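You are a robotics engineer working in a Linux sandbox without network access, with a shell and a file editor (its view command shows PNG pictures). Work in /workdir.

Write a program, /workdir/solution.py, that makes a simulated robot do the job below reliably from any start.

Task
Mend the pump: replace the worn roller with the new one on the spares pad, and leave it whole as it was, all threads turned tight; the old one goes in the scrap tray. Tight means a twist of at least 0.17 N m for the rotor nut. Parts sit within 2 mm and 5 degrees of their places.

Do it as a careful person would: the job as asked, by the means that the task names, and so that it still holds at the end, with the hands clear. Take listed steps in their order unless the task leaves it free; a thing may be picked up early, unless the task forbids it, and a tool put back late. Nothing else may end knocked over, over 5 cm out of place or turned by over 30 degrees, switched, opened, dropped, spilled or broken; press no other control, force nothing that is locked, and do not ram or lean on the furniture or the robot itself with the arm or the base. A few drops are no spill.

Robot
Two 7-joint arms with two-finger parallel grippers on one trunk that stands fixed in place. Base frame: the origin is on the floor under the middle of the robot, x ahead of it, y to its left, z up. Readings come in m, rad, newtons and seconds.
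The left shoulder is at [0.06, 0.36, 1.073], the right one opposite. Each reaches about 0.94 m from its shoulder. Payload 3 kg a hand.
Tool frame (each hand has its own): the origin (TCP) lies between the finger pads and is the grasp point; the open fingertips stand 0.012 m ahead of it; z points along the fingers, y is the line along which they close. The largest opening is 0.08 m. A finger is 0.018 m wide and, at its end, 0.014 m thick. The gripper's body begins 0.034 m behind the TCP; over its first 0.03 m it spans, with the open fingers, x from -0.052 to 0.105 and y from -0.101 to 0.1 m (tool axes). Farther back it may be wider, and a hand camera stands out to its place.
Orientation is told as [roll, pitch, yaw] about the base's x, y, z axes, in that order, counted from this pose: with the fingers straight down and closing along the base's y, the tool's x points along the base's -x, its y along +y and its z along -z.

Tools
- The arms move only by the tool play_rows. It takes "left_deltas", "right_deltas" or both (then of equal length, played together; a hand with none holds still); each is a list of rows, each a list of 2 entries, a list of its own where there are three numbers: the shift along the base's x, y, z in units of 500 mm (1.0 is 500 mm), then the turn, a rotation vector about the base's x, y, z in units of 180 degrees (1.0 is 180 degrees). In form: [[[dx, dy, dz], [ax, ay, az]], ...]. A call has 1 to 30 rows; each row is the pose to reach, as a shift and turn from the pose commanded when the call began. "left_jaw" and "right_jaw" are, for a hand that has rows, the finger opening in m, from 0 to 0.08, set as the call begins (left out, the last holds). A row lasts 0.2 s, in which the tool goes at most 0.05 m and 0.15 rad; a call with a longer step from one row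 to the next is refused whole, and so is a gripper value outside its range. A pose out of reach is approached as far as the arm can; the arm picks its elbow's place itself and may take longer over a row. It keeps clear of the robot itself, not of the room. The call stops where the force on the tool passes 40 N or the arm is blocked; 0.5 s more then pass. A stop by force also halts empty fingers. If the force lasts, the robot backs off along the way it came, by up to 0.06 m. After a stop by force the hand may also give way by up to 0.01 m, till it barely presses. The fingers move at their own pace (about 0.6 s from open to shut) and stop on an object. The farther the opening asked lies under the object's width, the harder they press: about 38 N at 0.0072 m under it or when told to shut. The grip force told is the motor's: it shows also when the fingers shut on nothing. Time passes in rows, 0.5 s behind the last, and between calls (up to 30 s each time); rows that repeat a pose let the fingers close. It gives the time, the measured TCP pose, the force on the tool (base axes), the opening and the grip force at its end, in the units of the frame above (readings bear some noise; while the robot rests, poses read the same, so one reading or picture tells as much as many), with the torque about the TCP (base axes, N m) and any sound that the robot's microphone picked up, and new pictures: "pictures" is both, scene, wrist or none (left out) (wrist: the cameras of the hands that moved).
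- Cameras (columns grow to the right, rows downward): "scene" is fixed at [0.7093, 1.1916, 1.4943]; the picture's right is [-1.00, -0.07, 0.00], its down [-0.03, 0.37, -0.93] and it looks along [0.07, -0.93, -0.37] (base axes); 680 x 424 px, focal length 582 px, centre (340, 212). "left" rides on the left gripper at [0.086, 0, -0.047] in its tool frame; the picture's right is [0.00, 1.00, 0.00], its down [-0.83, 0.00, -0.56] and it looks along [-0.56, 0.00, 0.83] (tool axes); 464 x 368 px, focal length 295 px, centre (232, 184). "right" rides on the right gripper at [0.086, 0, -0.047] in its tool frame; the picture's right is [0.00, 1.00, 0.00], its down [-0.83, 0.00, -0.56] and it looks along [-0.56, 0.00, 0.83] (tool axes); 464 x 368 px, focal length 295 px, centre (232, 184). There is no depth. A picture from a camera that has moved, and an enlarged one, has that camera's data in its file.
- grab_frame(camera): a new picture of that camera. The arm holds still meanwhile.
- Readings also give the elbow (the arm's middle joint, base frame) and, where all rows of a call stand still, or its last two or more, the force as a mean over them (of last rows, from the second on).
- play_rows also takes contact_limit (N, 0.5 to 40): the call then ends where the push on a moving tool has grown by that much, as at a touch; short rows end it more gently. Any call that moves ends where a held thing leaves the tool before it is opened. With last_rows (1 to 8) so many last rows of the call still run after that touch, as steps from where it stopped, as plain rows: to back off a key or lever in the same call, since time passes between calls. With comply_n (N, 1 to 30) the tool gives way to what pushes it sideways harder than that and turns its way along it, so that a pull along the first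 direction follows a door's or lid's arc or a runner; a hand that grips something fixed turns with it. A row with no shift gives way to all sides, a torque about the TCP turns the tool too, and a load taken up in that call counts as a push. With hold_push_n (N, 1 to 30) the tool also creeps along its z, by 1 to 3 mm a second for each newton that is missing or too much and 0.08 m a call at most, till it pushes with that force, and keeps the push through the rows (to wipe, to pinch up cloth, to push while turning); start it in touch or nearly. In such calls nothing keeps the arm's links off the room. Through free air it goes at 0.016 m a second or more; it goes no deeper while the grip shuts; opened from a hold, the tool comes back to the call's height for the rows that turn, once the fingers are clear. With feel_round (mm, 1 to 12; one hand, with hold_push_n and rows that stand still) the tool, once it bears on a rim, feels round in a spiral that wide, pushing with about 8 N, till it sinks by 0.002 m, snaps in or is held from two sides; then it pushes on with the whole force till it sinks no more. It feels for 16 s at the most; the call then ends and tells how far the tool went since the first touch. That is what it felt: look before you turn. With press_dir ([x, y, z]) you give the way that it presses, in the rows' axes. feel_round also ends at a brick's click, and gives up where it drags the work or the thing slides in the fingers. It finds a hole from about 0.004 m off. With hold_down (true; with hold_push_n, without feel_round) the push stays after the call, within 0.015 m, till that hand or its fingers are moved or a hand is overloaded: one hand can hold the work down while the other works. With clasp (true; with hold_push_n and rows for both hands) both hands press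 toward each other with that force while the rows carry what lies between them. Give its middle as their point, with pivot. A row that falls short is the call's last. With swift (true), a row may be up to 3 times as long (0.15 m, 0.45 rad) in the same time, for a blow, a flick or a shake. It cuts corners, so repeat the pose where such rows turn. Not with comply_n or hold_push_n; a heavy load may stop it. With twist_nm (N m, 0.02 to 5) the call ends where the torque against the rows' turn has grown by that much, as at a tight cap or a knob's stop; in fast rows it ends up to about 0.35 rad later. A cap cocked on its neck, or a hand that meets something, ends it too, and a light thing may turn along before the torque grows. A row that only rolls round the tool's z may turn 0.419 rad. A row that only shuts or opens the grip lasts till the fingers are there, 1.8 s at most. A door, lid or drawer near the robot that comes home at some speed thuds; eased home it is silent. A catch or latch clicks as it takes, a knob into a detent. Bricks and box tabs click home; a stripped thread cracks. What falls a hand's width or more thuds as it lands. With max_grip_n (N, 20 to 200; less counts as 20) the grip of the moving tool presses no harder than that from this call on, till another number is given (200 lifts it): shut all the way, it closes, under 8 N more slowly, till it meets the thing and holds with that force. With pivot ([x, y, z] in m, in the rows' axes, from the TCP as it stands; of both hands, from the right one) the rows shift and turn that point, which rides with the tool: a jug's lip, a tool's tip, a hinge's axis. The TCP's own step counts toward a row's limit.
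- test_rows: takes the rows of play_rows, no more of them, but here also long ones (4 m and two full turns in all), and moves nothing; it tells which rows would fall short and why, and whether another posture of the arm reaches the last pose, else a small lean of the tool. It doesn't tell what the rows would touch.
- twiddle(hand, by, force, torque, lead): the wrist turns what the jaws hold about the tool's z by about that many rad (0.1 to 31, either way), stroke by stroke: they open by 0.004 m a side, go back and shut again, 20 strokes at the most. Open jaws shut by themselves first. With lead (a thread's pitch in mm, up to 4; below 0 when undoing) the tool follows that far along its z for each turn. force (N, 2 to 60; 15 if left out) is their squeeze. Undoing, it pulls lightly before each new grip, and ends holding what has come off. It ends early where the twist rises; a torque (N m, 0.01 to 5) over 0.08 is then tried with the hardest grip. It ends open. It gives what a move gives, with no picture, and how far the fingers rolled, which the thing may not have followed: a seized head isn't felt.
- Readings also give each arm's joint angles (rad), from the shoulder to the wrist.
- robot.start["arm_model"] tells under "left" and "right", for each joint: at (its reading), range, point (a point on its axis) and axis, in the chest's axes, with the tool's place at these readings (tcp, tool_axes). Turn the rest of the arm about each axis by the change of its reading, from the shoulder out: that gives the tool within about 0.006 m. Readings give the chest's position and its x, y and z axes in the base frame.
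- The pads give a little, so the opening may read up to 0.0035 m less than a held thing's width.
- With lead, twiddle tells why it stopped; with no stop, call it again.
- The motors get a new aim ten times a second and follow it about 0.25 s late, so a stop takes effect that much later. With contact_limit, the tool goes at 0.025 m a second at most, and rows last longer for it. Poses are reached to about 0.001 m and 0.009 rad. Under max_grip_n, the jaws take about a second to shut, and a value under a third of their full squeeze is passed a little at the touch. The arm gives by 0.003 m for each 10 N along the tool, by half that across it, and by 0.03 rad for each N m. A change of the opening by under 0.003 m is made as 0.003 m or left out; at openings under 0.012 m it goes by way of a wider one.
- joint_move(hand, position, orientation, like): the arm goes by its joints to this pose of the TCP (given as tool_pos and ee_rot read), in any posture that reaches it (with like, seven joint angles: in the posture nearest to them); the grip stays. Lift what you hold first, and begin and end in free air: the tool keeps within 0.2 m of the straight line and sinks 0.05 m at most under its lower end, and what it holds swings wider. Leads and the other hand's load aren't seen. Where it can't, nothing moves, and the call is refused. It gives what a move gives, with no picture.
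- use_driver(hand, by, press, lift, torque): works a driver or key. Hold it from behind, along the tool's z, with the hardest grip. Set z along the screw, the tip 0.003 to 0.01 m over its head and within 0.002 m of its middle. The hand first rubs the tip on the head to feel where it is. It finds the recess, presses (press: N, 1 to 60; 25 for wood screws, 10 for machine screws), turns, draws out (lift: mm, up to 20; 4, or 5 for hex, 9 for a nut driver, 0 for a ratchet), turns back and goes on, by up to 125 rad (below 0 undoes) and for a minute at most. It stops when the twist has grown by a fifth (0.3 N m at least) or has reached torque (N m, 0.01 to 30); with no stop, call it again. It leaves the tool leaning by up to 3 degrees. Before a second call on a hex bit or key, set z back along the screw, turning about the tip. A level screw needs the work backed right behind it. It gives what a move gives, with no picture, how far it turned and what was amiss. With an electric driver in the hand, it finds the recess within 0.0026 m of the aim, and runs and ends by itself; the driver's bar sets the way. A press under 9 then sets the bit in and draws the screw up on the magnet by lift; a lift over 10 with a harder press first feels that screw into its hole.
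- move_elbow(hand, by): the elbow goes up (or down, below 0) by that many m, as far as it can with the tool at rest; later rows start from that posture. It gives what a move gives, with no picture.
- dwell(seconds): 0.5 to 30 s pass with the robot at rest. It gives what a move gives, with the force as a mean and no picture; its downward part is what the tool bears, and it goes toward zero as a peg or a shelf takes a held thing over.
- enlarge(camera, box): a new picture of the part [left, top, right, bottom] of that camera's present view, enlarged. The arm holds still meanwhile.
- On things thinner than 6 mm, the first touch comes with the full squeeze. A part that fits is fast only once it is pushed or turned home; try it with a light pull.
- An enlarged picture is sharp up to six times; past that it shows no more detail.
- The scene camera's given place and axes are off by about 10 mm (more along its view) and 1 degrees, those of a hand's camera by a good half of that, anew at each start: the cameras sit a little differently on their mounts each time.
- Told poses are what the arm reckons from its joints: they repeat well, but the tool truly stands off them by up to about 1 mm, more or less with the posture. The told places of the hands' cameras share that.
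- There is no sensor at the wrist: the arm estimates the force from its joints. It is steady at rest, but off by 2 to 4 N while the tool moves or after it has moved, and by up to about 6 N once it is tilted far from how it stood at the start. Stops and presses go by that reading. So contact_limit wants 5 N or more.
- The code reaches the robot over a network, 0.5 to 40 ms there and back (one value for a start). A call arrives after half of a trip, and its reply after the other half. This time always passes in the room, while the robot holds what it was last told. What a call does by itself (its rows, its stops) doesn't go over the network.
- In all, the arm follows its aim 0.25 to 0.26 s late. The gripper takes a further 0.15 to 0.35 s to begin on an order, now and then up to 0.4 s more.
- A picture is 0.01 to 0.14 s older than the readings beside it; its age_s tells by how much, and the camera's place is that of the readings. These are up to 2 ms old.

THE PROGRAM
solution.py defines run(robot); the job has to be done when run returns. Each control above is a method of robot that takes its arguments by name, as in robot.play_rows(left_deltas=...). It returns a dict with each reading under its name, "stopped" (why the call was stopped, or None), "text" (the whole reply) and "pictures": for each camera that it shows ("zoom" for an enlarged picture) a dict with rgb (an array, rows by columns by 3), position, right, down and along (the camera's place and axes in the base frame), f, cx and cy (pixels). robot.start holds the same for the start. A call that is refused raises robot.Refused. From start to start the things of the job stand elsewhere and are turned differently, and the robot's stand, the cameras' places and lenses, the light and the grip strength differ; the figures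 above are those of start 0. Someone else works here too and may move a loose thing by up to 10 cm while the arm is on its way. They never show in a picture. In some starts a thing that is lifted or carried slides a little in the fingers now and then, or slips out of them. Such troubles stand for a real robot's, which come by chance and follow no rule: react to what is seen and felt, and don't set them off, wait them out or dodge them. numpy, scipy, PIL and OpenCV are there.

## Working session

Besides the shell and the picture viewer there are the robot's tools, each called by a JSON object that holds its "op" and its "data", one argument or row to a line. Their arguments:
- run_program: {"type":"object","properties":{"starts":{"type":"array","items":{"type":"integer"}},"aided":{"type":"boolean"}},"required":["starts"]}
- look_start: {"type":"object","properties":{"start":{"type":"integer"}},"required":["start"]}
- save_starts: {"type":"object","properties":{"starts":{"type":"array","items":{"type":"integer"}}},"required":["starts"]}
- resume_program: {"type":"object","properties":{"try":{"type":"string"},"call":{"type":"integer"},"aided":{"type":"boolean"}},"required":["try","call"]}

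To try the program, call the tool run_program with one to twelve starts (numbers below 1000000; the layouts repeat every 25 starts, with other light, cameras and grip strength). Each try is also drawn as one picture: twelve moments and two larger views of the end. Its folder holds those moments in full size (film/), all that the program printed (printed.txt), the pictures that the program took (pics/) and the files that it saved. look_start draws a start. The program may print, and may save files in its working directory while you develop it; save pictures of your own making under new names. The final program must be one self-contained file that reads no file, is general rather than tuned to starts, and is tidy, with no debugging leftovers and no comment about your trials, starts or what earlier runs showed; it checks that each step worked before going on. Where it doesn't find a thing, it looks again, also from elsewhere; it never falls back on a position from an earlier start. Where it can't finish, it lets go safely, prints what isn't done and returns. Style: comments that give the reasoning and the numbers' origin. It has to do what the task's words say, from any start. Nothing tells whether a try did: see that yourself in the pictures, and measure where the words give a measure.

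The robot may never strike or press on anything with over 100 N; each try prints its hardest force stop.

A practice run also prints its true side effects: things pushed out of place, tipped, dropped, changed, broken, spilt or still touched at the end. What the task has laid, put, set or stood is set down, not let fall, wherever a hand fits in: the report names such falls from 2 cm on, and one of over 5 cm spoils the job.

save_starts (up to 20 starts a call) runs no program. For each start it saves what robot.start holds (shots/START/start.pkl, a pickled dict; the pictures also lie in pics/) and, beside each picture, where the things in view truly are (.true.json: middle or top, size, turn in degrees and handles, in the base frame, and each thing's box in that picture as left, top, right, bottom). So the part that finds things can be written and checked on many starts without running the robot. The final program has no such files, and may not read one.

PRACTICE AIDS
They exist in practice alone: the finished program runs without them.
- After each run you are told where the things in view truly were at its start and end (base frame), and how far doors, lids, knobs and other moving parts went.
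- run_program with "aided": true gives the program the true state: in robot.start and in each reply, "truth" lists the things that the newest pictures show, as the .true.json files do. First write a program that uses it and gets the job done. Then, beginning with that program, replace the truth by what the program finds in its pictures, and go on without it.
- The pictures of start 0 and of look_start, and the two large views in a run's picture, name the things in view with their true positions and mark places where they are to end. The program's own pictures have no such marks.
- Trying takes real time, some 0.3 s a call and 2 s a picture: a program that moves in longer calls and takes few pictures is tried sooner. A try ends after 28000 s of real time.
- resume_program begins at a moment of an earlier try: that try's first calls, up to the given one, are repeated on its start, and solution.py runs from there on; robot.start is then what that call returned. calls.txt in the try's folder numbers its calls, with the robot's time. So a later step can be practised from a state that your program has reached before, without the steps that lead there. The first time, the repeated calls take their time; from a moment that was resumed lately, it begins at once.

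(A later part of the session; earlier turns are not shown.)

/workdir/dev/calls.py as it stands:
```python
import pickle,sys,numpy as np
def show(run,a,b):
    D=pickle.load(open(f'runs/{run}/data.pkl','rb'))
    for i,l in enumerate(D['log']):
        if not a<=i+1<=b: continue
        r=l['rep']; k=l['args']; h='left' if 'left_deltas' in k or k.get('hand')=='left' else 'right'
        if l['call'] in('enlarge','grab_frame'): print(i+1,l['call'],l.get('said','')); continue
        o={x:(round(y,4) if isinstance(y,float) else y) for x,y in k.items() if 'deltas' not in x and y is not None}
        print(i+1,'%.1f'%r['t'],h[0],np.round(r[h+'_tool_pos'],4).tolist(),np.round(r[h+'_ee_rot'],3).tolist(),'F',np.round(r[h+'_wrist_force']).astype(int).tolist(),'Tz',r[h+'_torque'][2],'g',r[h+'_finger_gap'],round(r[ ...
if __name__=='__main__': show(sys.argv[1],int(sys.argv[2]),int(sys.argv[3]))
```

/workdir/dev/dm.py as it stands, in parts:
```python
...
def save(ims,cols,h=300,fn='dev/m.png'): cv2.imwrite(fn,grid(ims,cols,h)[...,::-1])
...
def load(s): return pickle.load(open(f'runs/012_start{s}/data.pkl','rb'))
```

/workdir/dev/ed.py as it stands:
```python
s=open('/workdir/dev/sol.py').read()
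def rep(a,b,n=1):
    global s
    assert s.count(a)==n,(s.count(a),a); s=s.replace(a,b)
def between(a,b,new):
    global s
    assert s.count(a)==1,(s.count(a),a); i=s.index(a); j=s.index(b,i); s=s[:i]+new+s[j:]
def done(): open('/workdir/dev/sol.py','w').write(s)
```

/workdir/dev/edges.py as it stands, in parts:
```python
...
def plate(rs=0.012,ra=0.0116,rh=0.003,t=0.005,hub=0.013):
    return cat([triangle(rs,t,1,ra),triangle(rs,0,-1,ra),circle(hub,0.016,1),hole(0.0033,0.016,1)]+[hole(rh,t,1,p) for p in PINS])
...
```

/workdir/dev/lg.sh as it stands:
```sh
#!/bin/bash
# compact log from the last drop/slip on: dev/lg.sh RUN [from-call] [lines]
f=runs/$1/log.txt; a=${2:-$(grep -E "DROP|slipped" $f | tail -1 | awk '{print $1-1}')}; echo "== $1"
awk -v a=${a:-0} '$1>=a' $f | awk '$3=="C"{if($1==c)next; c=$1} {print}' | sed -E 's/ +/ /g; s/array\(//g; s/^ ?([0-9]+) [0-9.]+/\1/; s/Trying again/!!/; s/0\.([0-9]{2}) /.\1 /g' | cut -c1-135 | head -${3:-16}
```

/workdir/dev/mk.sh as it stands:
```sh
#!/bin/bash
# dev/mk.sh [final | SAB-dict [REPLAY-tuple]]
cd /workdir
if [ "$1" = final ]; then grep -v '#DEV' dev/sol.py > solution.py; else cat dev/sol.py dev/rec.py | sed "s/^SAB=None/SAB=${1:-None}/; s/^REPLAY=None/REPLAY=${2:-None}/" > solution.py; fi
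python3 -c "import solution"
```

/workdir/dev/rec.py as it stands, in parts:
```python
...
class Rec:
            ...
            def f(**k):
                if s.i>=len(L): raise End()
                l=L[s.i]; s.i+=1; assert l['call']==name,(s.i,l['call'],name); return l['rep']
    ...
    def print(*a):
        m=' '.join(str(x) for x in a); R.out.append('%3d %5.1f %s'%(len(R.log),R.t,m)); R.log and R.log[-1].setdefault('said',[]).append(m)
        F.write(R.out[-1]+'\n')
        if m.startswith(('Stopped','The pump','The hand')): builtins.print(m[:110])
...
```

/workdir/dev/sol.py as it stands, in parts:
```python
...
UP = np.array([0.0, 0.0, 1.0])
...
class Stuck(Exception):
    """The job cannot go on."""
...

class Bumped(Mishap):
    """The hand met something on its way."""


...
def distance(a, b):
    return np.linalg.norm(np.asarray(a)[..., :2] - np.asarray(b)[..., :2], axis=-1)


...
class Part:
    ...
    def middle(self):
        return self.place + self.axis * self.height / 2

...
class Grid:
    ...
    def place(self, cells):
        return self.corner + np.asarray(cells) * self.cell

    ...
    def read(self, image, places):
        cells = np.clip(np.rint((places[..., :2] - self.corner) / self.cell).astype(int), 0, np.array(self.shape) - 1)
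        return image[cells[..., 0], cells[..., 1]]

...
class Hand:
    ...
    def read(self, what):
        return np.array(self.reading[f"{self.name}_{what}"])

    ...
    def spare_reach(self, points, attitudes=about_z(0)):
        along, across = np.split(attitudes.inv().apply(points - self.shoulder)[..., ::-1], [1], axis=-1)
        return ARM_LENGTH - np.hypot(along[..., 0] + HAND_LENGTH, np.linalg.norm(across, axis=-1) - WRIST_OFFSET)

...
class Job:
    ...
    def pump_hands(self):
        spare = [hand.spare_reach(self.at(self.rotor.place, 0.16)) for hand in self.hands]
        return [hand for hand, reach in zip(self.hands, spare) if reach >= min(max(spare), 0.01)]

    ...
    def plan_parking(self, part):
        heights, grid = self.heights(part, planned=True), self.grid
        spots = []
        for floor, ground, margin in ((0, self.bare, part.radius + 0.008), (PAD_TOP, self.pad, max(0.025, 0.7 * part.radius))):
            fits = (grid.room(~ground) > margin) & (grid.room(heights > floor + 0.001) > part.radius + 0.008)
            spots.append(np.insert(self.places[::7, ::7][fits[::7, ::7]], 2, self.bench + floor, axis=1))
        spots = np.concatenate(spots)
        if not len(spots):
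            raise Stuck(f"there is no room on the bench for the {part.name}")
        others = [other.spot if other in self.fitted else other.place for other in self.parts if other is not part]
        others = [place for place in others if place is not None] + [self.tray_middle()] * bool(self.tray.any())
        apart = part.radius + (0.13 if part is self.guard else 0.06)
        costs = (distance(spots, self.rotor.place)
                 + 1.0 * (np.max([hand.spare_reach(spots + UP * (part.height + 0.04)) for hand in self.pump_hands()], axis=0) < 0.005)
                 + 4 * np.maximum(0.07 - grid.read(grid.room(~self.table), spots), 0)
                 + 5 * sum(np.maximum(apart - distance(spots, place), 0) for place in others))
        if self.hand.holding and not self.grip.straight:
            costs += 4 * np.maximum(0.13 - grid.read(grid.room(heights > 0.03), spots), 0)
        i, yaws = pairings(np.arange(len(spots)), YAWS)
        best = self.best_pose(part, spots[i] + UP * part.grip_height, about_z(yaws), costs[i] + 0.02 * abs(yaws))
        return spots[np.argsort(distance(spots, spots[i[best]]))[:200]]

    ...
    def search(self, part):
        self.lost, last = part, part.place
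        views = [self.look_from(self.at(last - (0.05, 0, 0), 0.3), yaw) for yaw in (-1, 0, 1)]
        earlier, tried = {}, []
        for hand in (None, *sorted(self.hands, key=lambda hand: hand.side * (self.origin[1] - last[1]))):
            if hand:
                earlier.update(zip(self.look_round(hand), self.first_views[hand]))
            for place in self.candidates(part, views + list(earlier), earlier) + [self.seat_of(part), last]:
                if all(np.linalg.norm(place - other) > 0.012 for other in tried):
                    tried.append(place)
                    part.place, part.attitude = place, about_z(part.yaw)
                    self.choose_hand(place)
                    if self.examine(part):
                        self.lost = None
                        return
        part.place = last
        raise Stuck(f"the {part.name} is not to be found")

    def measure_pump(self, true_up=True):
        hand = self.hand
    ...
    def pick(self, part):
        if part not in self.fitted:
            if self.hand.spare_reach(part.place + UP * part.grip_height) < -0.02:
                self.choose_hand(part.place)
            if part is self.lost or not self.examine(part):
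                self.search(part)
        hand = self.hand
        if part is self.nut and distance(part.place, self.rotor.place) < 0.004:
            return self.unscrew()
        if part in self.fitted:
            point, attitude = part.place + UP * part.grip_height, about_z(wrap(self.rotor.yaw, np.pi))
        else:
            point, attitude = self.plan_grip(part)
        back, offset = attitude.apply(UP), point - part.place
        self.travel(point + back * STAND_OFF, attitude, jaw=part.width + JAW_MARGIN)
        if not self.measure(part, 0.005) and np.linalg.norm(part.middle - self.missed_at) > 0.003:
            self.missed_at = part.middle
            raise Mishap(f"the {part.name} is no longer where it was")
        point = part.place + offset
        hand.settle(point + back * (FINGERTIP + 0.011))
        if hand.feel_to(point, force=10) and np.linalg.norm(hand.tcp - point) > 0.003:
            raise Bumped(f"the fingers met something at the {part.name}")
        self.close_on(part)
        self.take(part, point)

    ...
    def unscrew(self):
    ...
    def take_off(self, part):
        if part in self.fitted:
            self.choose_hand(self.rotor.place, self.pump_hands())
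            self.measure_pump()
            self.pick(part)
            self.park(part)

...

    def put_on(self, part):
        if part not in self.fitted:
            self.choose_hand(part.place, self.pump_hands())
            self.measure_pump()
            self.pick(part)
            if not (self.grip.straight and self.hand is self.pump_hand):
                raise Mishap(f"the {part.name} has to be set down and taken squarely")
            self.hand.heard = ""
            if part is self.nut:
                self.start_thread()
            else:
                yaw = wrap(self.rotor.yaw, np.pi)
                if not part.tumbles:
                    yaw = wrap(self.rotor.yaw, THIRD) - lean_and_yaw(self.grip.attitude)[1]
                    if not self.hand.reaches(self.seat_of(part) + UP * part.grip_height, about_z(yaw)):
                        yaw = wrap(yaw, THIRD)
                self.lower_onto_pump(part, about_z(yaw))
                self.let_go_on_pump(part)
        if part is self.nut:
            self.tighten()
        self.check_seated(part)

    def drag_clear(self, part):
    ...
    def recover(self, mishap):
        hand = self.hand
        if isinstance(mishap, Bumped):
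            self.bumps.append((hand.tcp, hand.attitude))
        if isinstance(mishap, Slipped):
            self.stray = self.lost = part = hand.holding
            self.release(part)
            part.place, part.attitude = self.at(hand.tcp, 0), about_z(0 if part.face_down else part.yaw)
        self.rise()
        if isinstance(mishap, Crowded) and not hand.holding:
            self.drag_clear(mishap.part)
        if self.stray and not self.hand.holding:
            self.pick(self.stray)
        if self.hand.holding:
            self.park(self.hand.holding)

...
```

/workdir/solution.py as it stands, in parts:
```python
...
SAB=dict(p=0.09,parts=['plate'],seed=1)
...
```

```bash
cd /workdir; dev/lg.sh 040_start227 120 75 | cut -c1-170
```

```text
== 040_start227
129 pull 2.0 -3.0
132 P rotor nut [0.764 0.307 0.887] [0. 0. 0.] cost .19 0.19
132 P rotor nut [0.764 0.307 0.887] [0. 0. 0.] cost .00 0.00
139 M rotor plate [0.8021 .12 0.9607] d[-0.5 0.4] yaw 0.001 q0.77
142 M rotor plate [0.8024 0.1198 0.9607] d[ 0.3 -0.2] yaw -0.001 q0.70
149 P rotor plate [0.848 0.248 0.889] [-90. 0. 0.] cost .17 0.17
149 P rotor plate [0.848 0.248 0.889] [-90. 0. 0.] cost .03 0.03
149 DROP rotor plate [.02 0.054 0.135]
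150 !!: the rotor plate slipped out of the fingers.
158 C rotor plate [0.785 0.234 0.885] 0.63
162 E rotor plate 70:52/88:62 ([0.7841, 0.2366, 0.8777]), [-0., -0., -1.]))
162 true [0.782, 0.23, 0.878] tilt 180 yaw 158.0 ok
162 !!: there is no room for the hand at the rotor plate.
162 P rotor plate [0.784 0.237 0.898] [-80. 0. 0.] cost .03 0.13
172 E rotor plate 72:51/90:61 ([0.8188, 0.2565, 0.8777]), [-0., -0., -1.]))
172 true [0.817, 0.25, 0.878] tilt 180 yaw 157.0 ok
172 P rotor plate [0.826 0.257 0.888] [-82. 0. -0.] cost .31 0.31
175 M rotor plate [0.8188 0.2569 0.8857] d[-0. 0.4] yaw -0.913 q0.64
194 P rotor plate [ .84 -.18 0.889] [0. 0. 0.] cost 1.30 1.30
194 P rotor plate [ .84 -.18 0.889] [0. 0. 0.] cost .00 0.00
209 M rotor [0.8026 0.1194 0.9327] d[ 0.5 -0.5] yaw 0.001 q0.83
211 W [ 0.6 -.04 -0.03]
214 M worn roller [0.7746 0.1201 0.9327] d[-0. 0.7] yaw 0.001 q0.77
220 P worn roller [ 0.765 -0.079 0.902] [ 0. -10. 0.] cost .35 0.35
235 E worn roller 93:29 ([ 0.7702, -0.0794, 0.8877]), [0., 0., 1.]))
235 true [0.772, -0.08, 0.888] tilt 0 yaw -90.0 ok
239 M rotor [0.8028 .12 0.9327] d[0.2 0.6] yaw 0.003 q0.85
243 E new roller 79:19 ([0.7432, 0.2355, 0.8837]), [0., 0., 1.]))
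243 true [0.744, 0.235, 0.884] tilt 0 yaw -115.0 ok
243 P new roller [0.743 0.235 0.897] [-60. 0. 0.] cost .30 0.30
246 M new roller [0.7429 0.2357 0.8697] d[-0.3 0.3] yaw 0.000 q0.90
256 L new roller 31.7 -0.2
262 G new roller 0.9608 None
266 M rotor [0.8025 0.1204 0.9327] d[-0.3 0.4] yaw 0.001 q0.87
267 M new roller [0.7745 0.1204 0.9327] d[ 0. -0.] yaw 0.001 q0.69
269 M rotor [0.8026 .12 0.9327] d[ 0.2 -0.4] yaw 0.003 q0.85
275 E rotor plate 87:72/79:56 ([ 0.8392, -.18 , 0.8777]), [0., 0., 1.]))
275 true [0.844, -0.187, 0.878] tilt 0 yaw 29.0 ok
275 P rotor plate [ 0.839 -.18 0.889] [0. 0. 0.] cost .28 0.28
278 M rotor plate [ 0.8358 -0.1822 0.8697] d[-3.4 -2.2] yaw -2.204 q0.00
278 !!: the rotor plate is no longer where it was.
283 M rotor [0.8019 0.1204 0.9327] d[-0.7 0.4] yaw 0.003 q0.83
289 E rotor plate 14:7/9:7 24:10/26:13 23:11/20:10 34:13/37:10 34:13/46:11 38:14/39:10 False
289 true [0.776, -0.249, 0.878] tilt 0 yaw 29.0 REJECTED
296 C rotor plate [ 0.773 -.24 .87 ] 0.55
300 E rotor plate 88:71/79:55 ([ 0.7715, -0.2428, 0.8777]), [0., 0., 1.]))
300 true [0.776, -0.249, 0.878] tilt 0 yaw 29.0 ok
300 P rotor plate [ 0.772 -0.243 0.889] [0. 0. 0.] cost .28 0.28
303 M rotor plate [ 0.7704 -0.2429 0.8697] d[-1.1 -0.1] yaw -2.115 q0.82
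308 DROP rotor plate [-0.032 -0.363 0.114]
309 !!: the rotor plate slipped out of the fingers.
317 C rotor plate [ .77 -0.243 .87 ] 0.85
321 E rotor plate 87:72/79:57 ([ 0.7711, -0.2436, 0.8777]), [0., 0., 1.]))
321 true [0.776, -0.25, 0.878] tilt 0 yaw 29.0 ok
321 P rotor plate [ 0.771 -0.244 0.889] [10. 0. 0.] cost .28 0.28
324 M rotor plate [ 0.7707 -0.2439 0.8697] d[-0.4 -0.3] yaw -2.117 q0.81
330 P rotor plate [ 0.832 -.18 0.889] [0. 0. 0.] cost 1.30 1.30
330 P rotor plate [ 0.832 -.18 0.889] [0. 0. 0.] cost .00 0.00
339 M rotor [0.8032 0.1196 0.9327] d[ 1.3 -0.7] yaw 0.003 q0.85
345 E rotor plate 83:67/70:54 ([ 0.8334, -.18 , 0.8777]), [0., 0., 1.]))
345 true [0.837, -0.187, 0.878] tilt 0 yaw 19.0 ok
345 P rotor plate [ 0.833 -.18 0.889] [0. 0. 0.] cost .28 0.28
348 M rotor plate [ 0.8322 -0.1798 0.8697] d[-1.2 0.2] yaw -2.295 q0.79
354 !!: the rotor plate has to be set down and taken squarely.
354 P rotor plate [ 0.832 -.18 0.889] [0. 0. 0.] cost 1.30 1.30
354 P rotor plate [ 0.832 -.18 0.889] [0. 0. 0.] cost .00 0.00
363 M rotor [0.8027 0.1202 0.9327] d[-0.6 0.6] yaw 0.002 q0.87
369 E rotor plate 87:71/80:57 ([ 0.8329, -0.1796, 0.8777]), [0., 0., 1.]))
369 true [0.837, -0.187, 0.878] tilt 0 yaw 18.0 ok
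369 P rotor plate [ 0.833 -.18 0.889] [0. 0. 0.] cost .28 0.28
372 M rotor plate [ 0.8319 -0.1799 0.8697] d[-1. -0.2] yaw -2.305 q0.77
378 !!: the rotor plate has to be set down and taken squarely.
378 P rotor plate [ 0.832 -.18 0.889] [0. 0. 0.] cost 1.30 1.30
378 P rotor plate [ 0.832 -.18 0.889] [0. 0. 0.] cost .00 0.00
387 M rotor [0.8029 0.1199 0.9327] d[ 0.3 -0.4] yaw 0.003 q0.85
```

```bash
cd /workdir; ls runs/040_start222/pics | grep png | tr '\n' ' '; cat dev/dm.py; python3 - <<'E'
import sys; sys.path.insert(0,'dev')
from dm import save
import cv2,glob
fs=[f for f in sorted(glob.glob('runs/040_start222/pics/*.png')) if 128<=int(f.split('/')[-1][:3])<=143]
print(fs)
save([cv2.imread(f)[...,::-1] for f in fs[:7]][1:],3,330)
E
```

```text
000_left.png 000_right.png 000_scene.png 004_right.png 008_right.png 013_right.png 017_right.png 019_right.png 022_right.png 024_right.png 026_right.png 031_left.png 035_left.png 040_left.png 044_left.png 046_left.png 049_left.png 051_left.png 053_left.png 056_zoom.png 064_zoom.png 067_zoom.png 069_zoom.png 084_zoom.png 158_left.png 160_left.png 162_left.png 165_zoom.png 167_zoom.png 169_zoom.png 171_zoom.png 174_left.png 177_left.png 182_left.png 185_left.png 187_left.png 189_left.png 191_left.png 193_left.png 198_right.png 201_right.png 206_right.png 209_right.png 211_right.png 213_right.png 215_right.png 217_right.png import pickle,sys,cv2,numpy as np
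def grid(ims,cols,h=300):
    ims=[cv2.resize(np.asarray(i).astype(np.uint8),(int(i.shape[1]*h/i.shape[0]),h),interpolation=cv2.INTER_AREA) for i in ims]
    W=max(i.shape[1] for i in ims); rows=(len(ims)+cols-1)//cols
    m=np.zeros((rows*h,cols*W,3),np.uint8)
    for k,i in enumerate(ims):
        if i.ndim==2: i=np.dstack([i]*3)
        m[k//cols*h:(k//cols+1)*h,k%cols*W:k%cols*W+i.shape[1]]=i
    return m
def save(ims,cols,h=300,fn='dev/m.png'): cv2.imwrite(fn,grid(ims,cols,h)[...,::-1])
S=[3,23,20,24,16,48,45,49,41,73,70,78]
def load(s): return pickle.load(open(f'runs/012_start{s}/data.pkl','rb'))
[]Traceback (most recent call last):
  File "<stdin>", line 6, in <module>
  File "/workdir/dev/dm.py", line 10, in save
    def save(ims,cols,h=300,fn='dev/m.png'): cv2.imwrite(fn,grid(ims,cols,h)[...,::-1])
                                                            ~~~~^^^^^^^^^^^^
  File "/workdir/dev/dm.py", line 4, in grid
    W=max(i.shape[1] for i in ims); rows=(len(ims)+cols-1)//cols
ValueError: max() iterable argument is empty
```

```bash
cd /workdir; cat > dev/t_p.py <<'E'
import sys,pickle; sys.path.insert(0,'dev')
from dm import save
D=pickle.load(open(f'runs/{sys.argv[1]}/data.pkl','rb')); a,b=int(sys.argv[2]),int(sys.argv[3])
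ims=[(i+1,p['rgb']) for i,l in enumerate(D['log']) if a<=i+1<=b for p in (l['rep'].get('pictures') or {}).values()]
print([i for i,_ in ims]); save([m for _,m in ims],int(sys.argv[4]) if len(sys.argv)>4 else 3,int(sys.argv[5]) if len(sys.argv)>5 else 300)
E
python3 dev/t_p.py 040_start222 132 143 3 320; grep -c . runs/040_start222/calls.txt; sed -n '150,160p' runs/040_start222/calls.txt | cut -c1-150; python3 dev/calls.py 040_start222 124 131
```

```text
[133, 135, 137, 139, 141, 143]
187
150 263.8 s play_rows
151 266.5 s play_rows
152 266.5 s grab_frame
153 267.4 s play_rows
154 268.7 s play_rows
155 268.7 s grab_frame
156 272.8 s play_rows
157 272.8 s grab_frame
158 275.1 s play_rows
159 275.1 s grab_frame
160 276.6 s play_rows
124 218.5 l [0.8034, 0.1198, 0.9977] [-0.002, -0.002, 1.613] F [-3, -2, 1] Tz 0.02 g 0.0235 44 []  
125 219.2 l [0.8038, 0.1206, 1.0076] [-0.002, -0.002, 1.613] F [-1, 0, -2] Tz 0.0 g 0.0235 44 []  
126 219.9 l [0.804, 0.1205, 1.0209] [0.004, 0.005, 1.612] F [-2, 0, 0] Tz -0.01 g 0.0245 0 []  
127 221.0 l [0.8027, 0.1242, 1.0206] [0.003, 0.005, 1.579] F [-2, 0, 0] Tz -0.04 g 0.0 34 [] d): the held thing left the tool; the commanded p 
128 222.3 l [0.8026, 0.1241, 1.0207] [0.003, 0.005, 1.579] F [-2, 0, 0] Tz 0.01 g 0.035 0 [0.035]  
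129 225.3 l [0.8024, 0.1246, 1.0353] [0.002, 0.005, -0.004] F [-1, 1, 1] Tz -0.13 g 0.035 0 []  
130 227.4 l [0.7531, 0.124, 1.17] [0.002, -0.007, -0.998] F [-1, 0, -1] Tz 0.04 g 0.0794 0 [0.08]  
131 grab_frame 
```

View /workdir/dev/m.png

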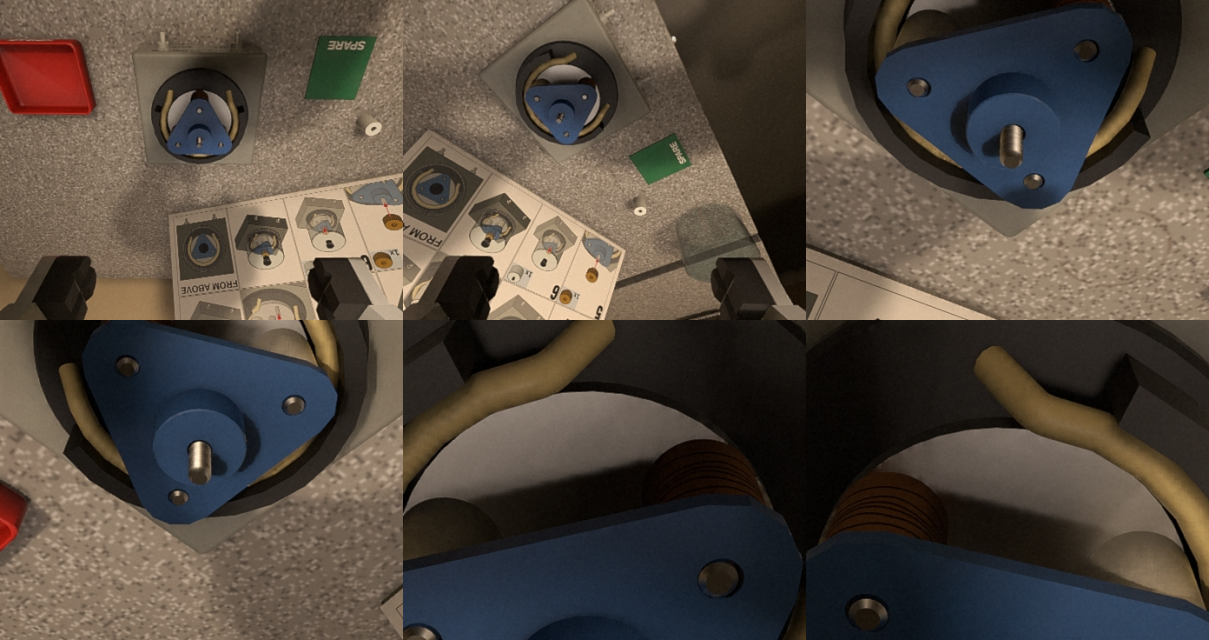

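```bash
cd /workdir; python3 - <<'E'
exec(open('/workdir/dev/ed.py').read())
rep('''class Bumped(Mishap):''','''class Buried(Mishap):
    """The nut may have fallen in between the rollers, where the plate covers it."""


class Bumped(Mishap):''')
rep('''        part.place = last
        raise Stuck(f"the {part.name} is not to be found")
''','''        part.place = last
        covered = part is self.nut and self.plate in self.fitted and part not in self.fitted
        raise (Buried if covered else Stuck)(f"the {part.name} is not to be found")
''')
rep('''        if part is self.nut and distance(part.place, self.rotor.place) < 0.004:
            return self.unscrew()
''','''        if part is self.nut and distance(part.place, self.rotor.place) < 0.004:
            return self.unscrew()
        if part is self.nut and self.plate in self.fitted and distance(part.middle, self.rotor.place) < 0.05:
            if part.middle[2] < self.plate.place[2]:
                raise Buried("the rotor nut lies under the plate")
''')
rep('''            self.drag_clear(mishap.part)
''','''            self.drag_clear(mishap.part)
        if isinstance(mishap, Buried):
            self.take_off(self.plate)
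''')
rep('''    def put_on(self, part):
''','''    def put_on(self, part):
        if part is self.nut and self.plate not in self.fitted:
            self.put_on(self.plate)
''')
rep('''part.place + UP * part.grip_height) < -0.02:''','''part.place + UP * part.grip_height) < -0.07:''')
rep('''        costs = (distance(spots, self.rotor.place)
                 + 1.0 * (np.max([hand.spare_reach(spots + UP * (part.height + 0.04)) for hand in self.pump_hands()], axis=0) < 0.005)
''','''        spare = np.max([hand.spare_reach(spots + UP * (part.height + 0.04)) for hand in self.pump_hands()], axis=0)
        costs = (distance(spots, self.rotor.place) + (spare < 0.005) * (1 - 30 * spare)
''')
done()
E
dev/mk.sh None "('040_start222',185)"
```

```text
(no output)
```

{"op": "resume_program", "data": {
  "try": "040_start222",
  "call": 185,
  "aided": true
}}

```text
start 222: the program ran to its end; ended at 604 s after 145 calls; force stops 0; side effects: none; picture: runs/041_start222/film.png
truly, at the start (base frame, m): roller middle [0.817, 0.144, 0.947], turned -90.0 degrees; roller middle [0.817, 0.096, 0.947], turned -90.0 degrees; roller middle [0.83, 0.359, 0.884], turned 130.0 degrees; rotor plate middle [0.796, 0.12, 0.969], turned -90.0 degrees; rotor nut middle [0.803, 0.12, 0.984], turned -90.0 degrees; pump guard middle [0.803, 0.12, 0.972], turned -90.0 degrees; worn roller middle [0.775, 0.12, 0.947], turned -90.0 degrees; scrap top [0.768, -0.08, 0.874], turned -90.0 degrees; spares pad middle [0.758, 0.3, 0.871], turned -90.0 degrees
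truly, at the end (base frame, m): roller middle [0.817, 0.144, 0.947], turned -90.0 degrees; roller middle [0.817, 0.096, 0.947], turned -90.0 degrees; roller middle [0.83, 0.359, 0.884], turned 130.0 degrees; rotor plate middle [0.842, 0.255, 0.878], turned 180.0 degrees; rotor nut middle [0.83, 0.115, 0.945], turned 101.0 degrees; pump guard middle [0.749, 0.493, 0.922], turned -91.0 degrees; worn roller middle [0.775, 0.12, 0.947], turned -90.0 degrees; scrap top [0.768, -0.08, 0.874], turned -90.0 degrees
truly, parts that move: left lab cupboard door turns from 0 (shut) to 108 (open) degrees: 0 at the start, 0 to 0 on the way, 0 at the end
Stopped the rotor nut is not to be found
```

```bash
cd /workdir; dev/lg.sh 041_start222 40 30 | cut -c1-170; python3 dev/t_p.py 041_start222 76 92 3 320
```

```text
== 041_start222
58 !!: the rotor nut is not to be found.
62 M rotor plate [0.8037 0.1201 0.9613] d[-0.3 -0.2] yaw -0.007 q0.72
65 M rotor plate [0.803 0.1203 0.9613] d[-0.7 0.2] yaw -0.002 q0.73
70 P rotor plate [0.842 0.248 0.889] [-90. 0. 0.] cost .17 0.17
70 P rotor plate [0.842 0.248 0.889] [-90. 0. 0.] cost .03 0.03
81 C rotor nut [.83 0.116 0.933] 0.42
85 E rotor nut 28:14/40:17 43:14/42:17 45:16/50:16 37:16/54:16 36:15/32:16 37:15/27:15 False
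85 true [0.83, 0.115, 0.945] tilt 90 yaw 101.0 REJECTED
89 E rotor nut 31:13/35:12 29:13/19:14 24:12/18:12 21:13/0:12 30:11/32:10 0:13/0:13 False
89 true [0.83, 0.115, 0.945] tilt 90 yaw 101.0 REJECTED
93 E rotor nut 0:11/0:12 0:11/0:12 0:10/0:13 0:11/0:11 0:13/0:14 0:14/0:12 False
93 true [0.83, 0.115, 0.945] tilt 90 yaw 101.0 REJECTED
97 E rotor nut 11:15/26:18 10:16/10:18 15:18/20:15 41:18/40:14 27:14/3:15 42:17/33:20 False
97 true [0.83, 0.115, 0.945] tilt 90 yaw 101.0 REJECTED
101 E rotor nut 0:7/0:7 0:11/0:10 0:10/0:7 0:8/0:10 0:12/0:11 0:12/0:10 False
101 true [0.83, 0.115, 0.945] tilt 90 yaw 101.0 REJECTED
121 C rotor nut [.83 0.116 0.933] 0.48
143 C rotor nut [.83 0.116 0.933] 0.49
143 Stopped the rotor nut is not to be found
999 rss 620 MB
[77, 79, 81, 83, 85, 87, 89, 91]
```

View /workdir/dev/m.png

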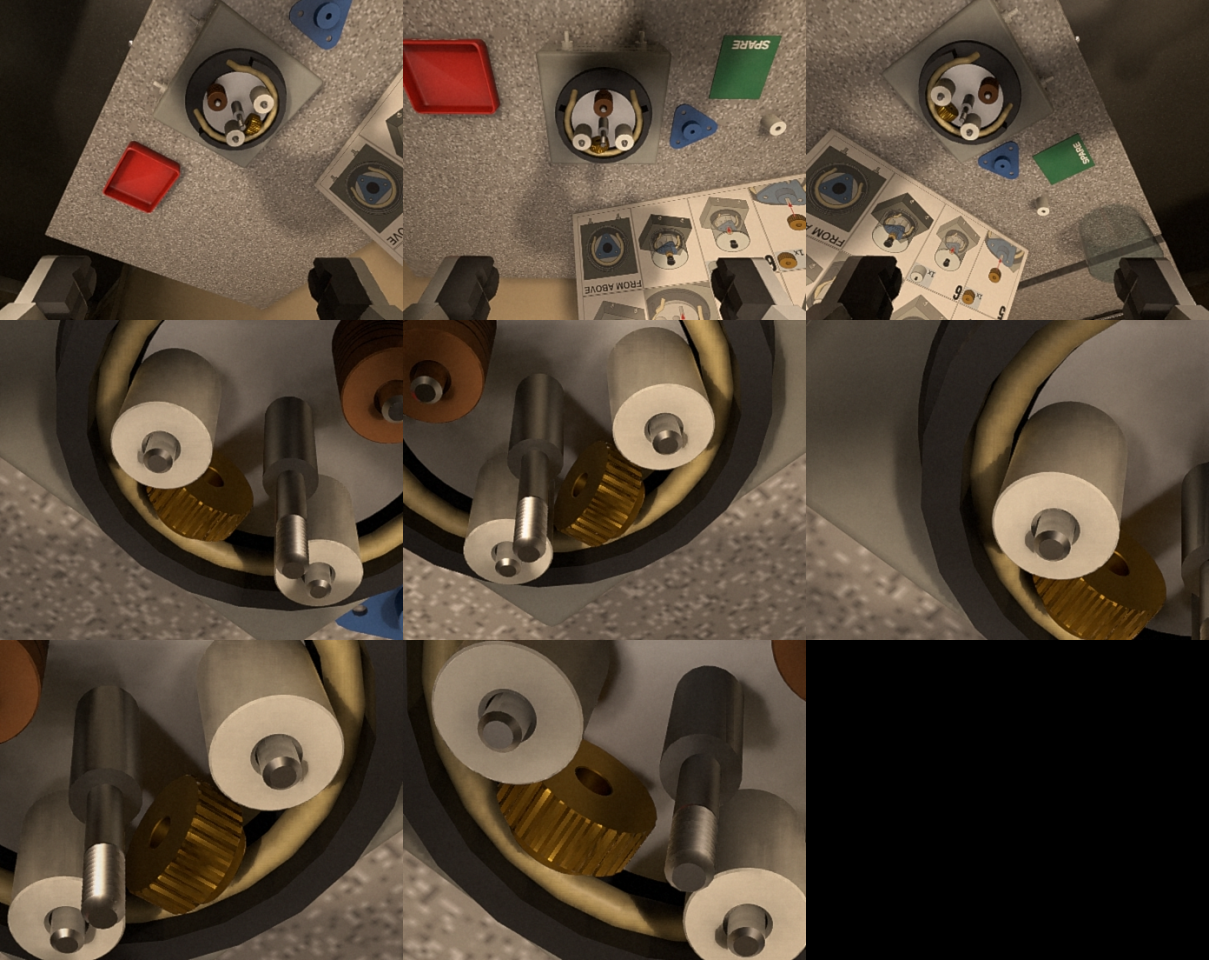

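```bash
cd /workdir; cp dev/sol.py dev/sol_buried.py; python3 - <<'E'
exec(open('/workdir/dev/ed.py').read())
rep('''class Buried(Mishap):
    """The nut may have fallen in between the rollers, where the plate covers it."""


''','')
rep('''        covered = part is self.nut and self.plate in self.fitted and part not in self.fitted
        raise (Buried if covered else Stuck)(f"the {part.name} is not to be found")
''','''        raise Stuck(f"the {part.name} is not to be found")
''')
rep('''        if part is self.nut and self.plate in self.fitted and distance(part.middle, self.rotor.place) < 0.05:
            if part.middle[2] < self.plate.place[2]:
                raise Buried("the rotor nut lies under the plate")
''','')
rep('''        if isinstance(mishap, Buried):
            self.take_off(self.plate)
''','')
rep('''        if part is self.nut and self.plate not in self.fitted:
            self.put_on(self.plate)
''','')
done()
E
dev/mk.sh None "('040_start227',353)"; python3 dev/calls.py 040_start227 350 356 | cut -c1-150
```

```text
350 633.0 r [0.832, -0.18, 0.9123] [0.0, 0.005, 0.002] F [0, 0, 0] Tz 0.06 g 0.0356 0 [12]  
351 633.7 r [0.8328, -0.179, 0.9119] [-0.002, -0.003, 0.002] F [-1, -1, -1] Tz 0.06 g 0.0356 0 [12]  
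352 637.5 r [0.8321, -0.18, 0.889] [-0.002, -0.004, -0.007] F [0, 1, 0] Tz 0.14 g 0.0356 0 [10]  
353 638.8 r [0.832, -0.18, 0.8882] [-0.002, -0.004, -0.007] F [0, 0, 0] Tz 0.18 g 0.0246 38 [0.0]  
354 640.8 r [0.8315, -0.1802, 1.0221] [0.009, -0.014, 0.002] F [0, 2, -2] Tz 0.11 g 0.0246 38 []  
355 642.0 r [0.8321, -0.1805, 1.0237] [0.007, -0.024, 0.002] F [0, 1, -1] Tz 0.06 g 0.0246 38 []  
356 647.2 r [0.8313, -0.1798, 0.9067] [0.0, -0.001, 0.002] F [1, 0, 0] Tz 0.23 g 0.0246 38 [12]  
```

{"op": "resume_program", "data": {
  "try": "040_start227",
  "call": 353,
  "aided": true
}}

```text
start 227: the program ran to its end; ended at 1073 s after 223 calls; force stops 0; side effects: none; picture: runs/042_start227/film.png
truly, at the start (base frame, m): roller middle [0.817, 0.144, 0.947], turned -90.0 degrees; roller middle [0.817, 0.096, 0.947], turned -90.0 degrees; roller middle [0.744, 0.235, 0.884], turned -115.0 degrees; rotor plate middle [0.796, 0.12, 0.969], turned -90.0 degrees; rotor nut middle [0.803, 0.12, 0.984], turned -90.0 degrees; pump guard middle [0.803, 0.12, 0.972], turned -90.0 degrees; worn roller middle [0.775, 0.12, 0.947], turned -90.0 degrees; scrap top [0.768, -0.08, 0.874], turned -90.0 degrees; scrap tray middle [0.768, -0.08, 0.882], turned -90.0 degrees
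truly, at the end (base frame, m): roller middle [0.817, 0.144, 0.947], turned -90.0 degrees; roller middle [0.817, 0.096, 0.947], turned -90.0 degrees; roller middle [0.775, 0.12, 0.947], turned -54.0 degrees; rotor plate middle [0.806, 0.114, 0.969], turned 30.0 degrees; rotor nut middle [0.803, 0.12, 0.984], turned 163.0 degrees; pump guard middle [0.803, 0.12, 0.972], turned -91.0 degrees; worn roller middle [0.772, -0.08, 0.888], turned -90.0 degrees; scrap top [0.769, -0.08, 0.874], turned -90.0 degrees
truly, parts that move: left lab cupboard door turns from 0 (shut) to 108 (open) degrees: 0 at the start, 0 to 0 on the way, 0 at the end; right lab cupboard door turns from 0 (shut) to 108 (open) degrees: 0 at the start, 0 to 0 on the way, 0 at the end
The pump is mended.
```

```bash
cd /workdir; cat dev/t_sl.py; for r in runs/0*; do s=$(grep -c "^SAB=dict" $r/solution.py); [ "$s" = 0 ] && grep -H "nut slipped\|roller slipped" $r/log.txt 2>/dev/null; done | cut -c1-120
```

```text
import sys,pickle,glob,re,numpy as np
n=0
for f in sorted(sum((glob.glob('runs/%s_*/data.pkl'%a) for a in sys.argv[1:]),[])):
    if 'SAB=None' not in open(f.replace('data.pkl','solution.py')).read(): continue
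    L=pickle.load(open(f,'rb'))['log']; o=[]; n+=1
    for i,l in enumerate(L):
        for s in l.get('said',[]):
            m=re.search(r'the (?:rotor |new )?(.*) slipped',s)
            if m:
                h='left' if 'left_deltas' in l['args'] else 'right'; r=l['rep']
                j=max(k for k in range(i) if L[k]['args'].get(h+'_jaw')==0); g=L[j]['rep']
                d=np.array(r[h+'_tool_pos'])-g[h+'_tool_pos']
                T=[x['exam']['truth'][0] for x in L[i:i+80] if 'exam' in x and x['exam']['truth'] and m[1] in x['exam']['name']][:1]
                o.append('%s t%.0f up%.0f side%.0f -> %s'%(m[1],r['t']-g['t'],d[2]*1e3,np.hypot(*d[:2])*1e3,T and (T[0]['tilt'],round(np.hypot(*(np.array(T[0]['centre'])-r[h+'_tool_pos'])[:2])*1e3))))
    if o: print(f[5:8],f[14:17],'; '.join(o))
print(n)
runs/016_start127/log.txt:308 444.8 Trying again: the rotor nut slipped out of the fingers.
runs/016_start136/log.txt:116 194.3 Trying again: the rotor nut slipped out of the fingers.
runs/025_start159/log.txt:201 346.9 Trying again: the new roller slipped out of the fingers.
runs/026_start163/log.txt:142 245.9 Trying again: the worn roller slipped out of the fingers.
runs/026_start167/log.txt:241 411.2 Trying again: the rotor nut slipped out of the fingers.
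runs/026_start170/log.txt:175 289.2 Trying again: the new roller slipped out of the fingers.
runs/027_start164/log.txt:121 196.0 Trying again: the rotor nut slipped out of the fingers.
runs/027_start178/log.txt:177 298.2 Trying again: the new roller slipped out of the fingers.
runs/027_start180/log.txt:110 185.3 Trying again: the rotor nut slipped out of the fingers.
runs/030_start179/log.txt:236 398.7 Trying again: the rotor nut slipped out of the fingers.
runs/030_start186/log.txt:136 222.6 Trying again: the rotor nut slipped out of the fingers.
runs/032_start197/log.txt:271 462.7 Trying again: the rotor nut slipped out of the fingers.
runs/032_start197/log.txt:291 495.5 Trying again: the rotor nut slipped out of the fingers.
runs/032_start197/log.txt:352 607.0 Trying again: the rotor nut slipped out of the fingers.
runs/032_start205/log.txt:154 258.9 Trying again: the rotor nut slipped out of the fingers.
runs/032_start209/log.txt:274 460.9 Trying again: the rotor nut slipped out of the fingers.
runs/032_start209/log.txt:334 560.2 Trying again: the rotor nut slipped out of the fingers.
runs/032_start209/log.txt:354 594.7 Trying again: the rotor nut slipped out of the fingers.
runs/038_start216/log.txt:300 519.9 Trying again: the rotor nut slipped out of the fingers.
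runs/038_start217/log.txt:203 346.5 Trying again: the new roller slipped out of the fingers.
```

```bash
cd /workdir; dev/mk.sh
```

```text
(no output)
```

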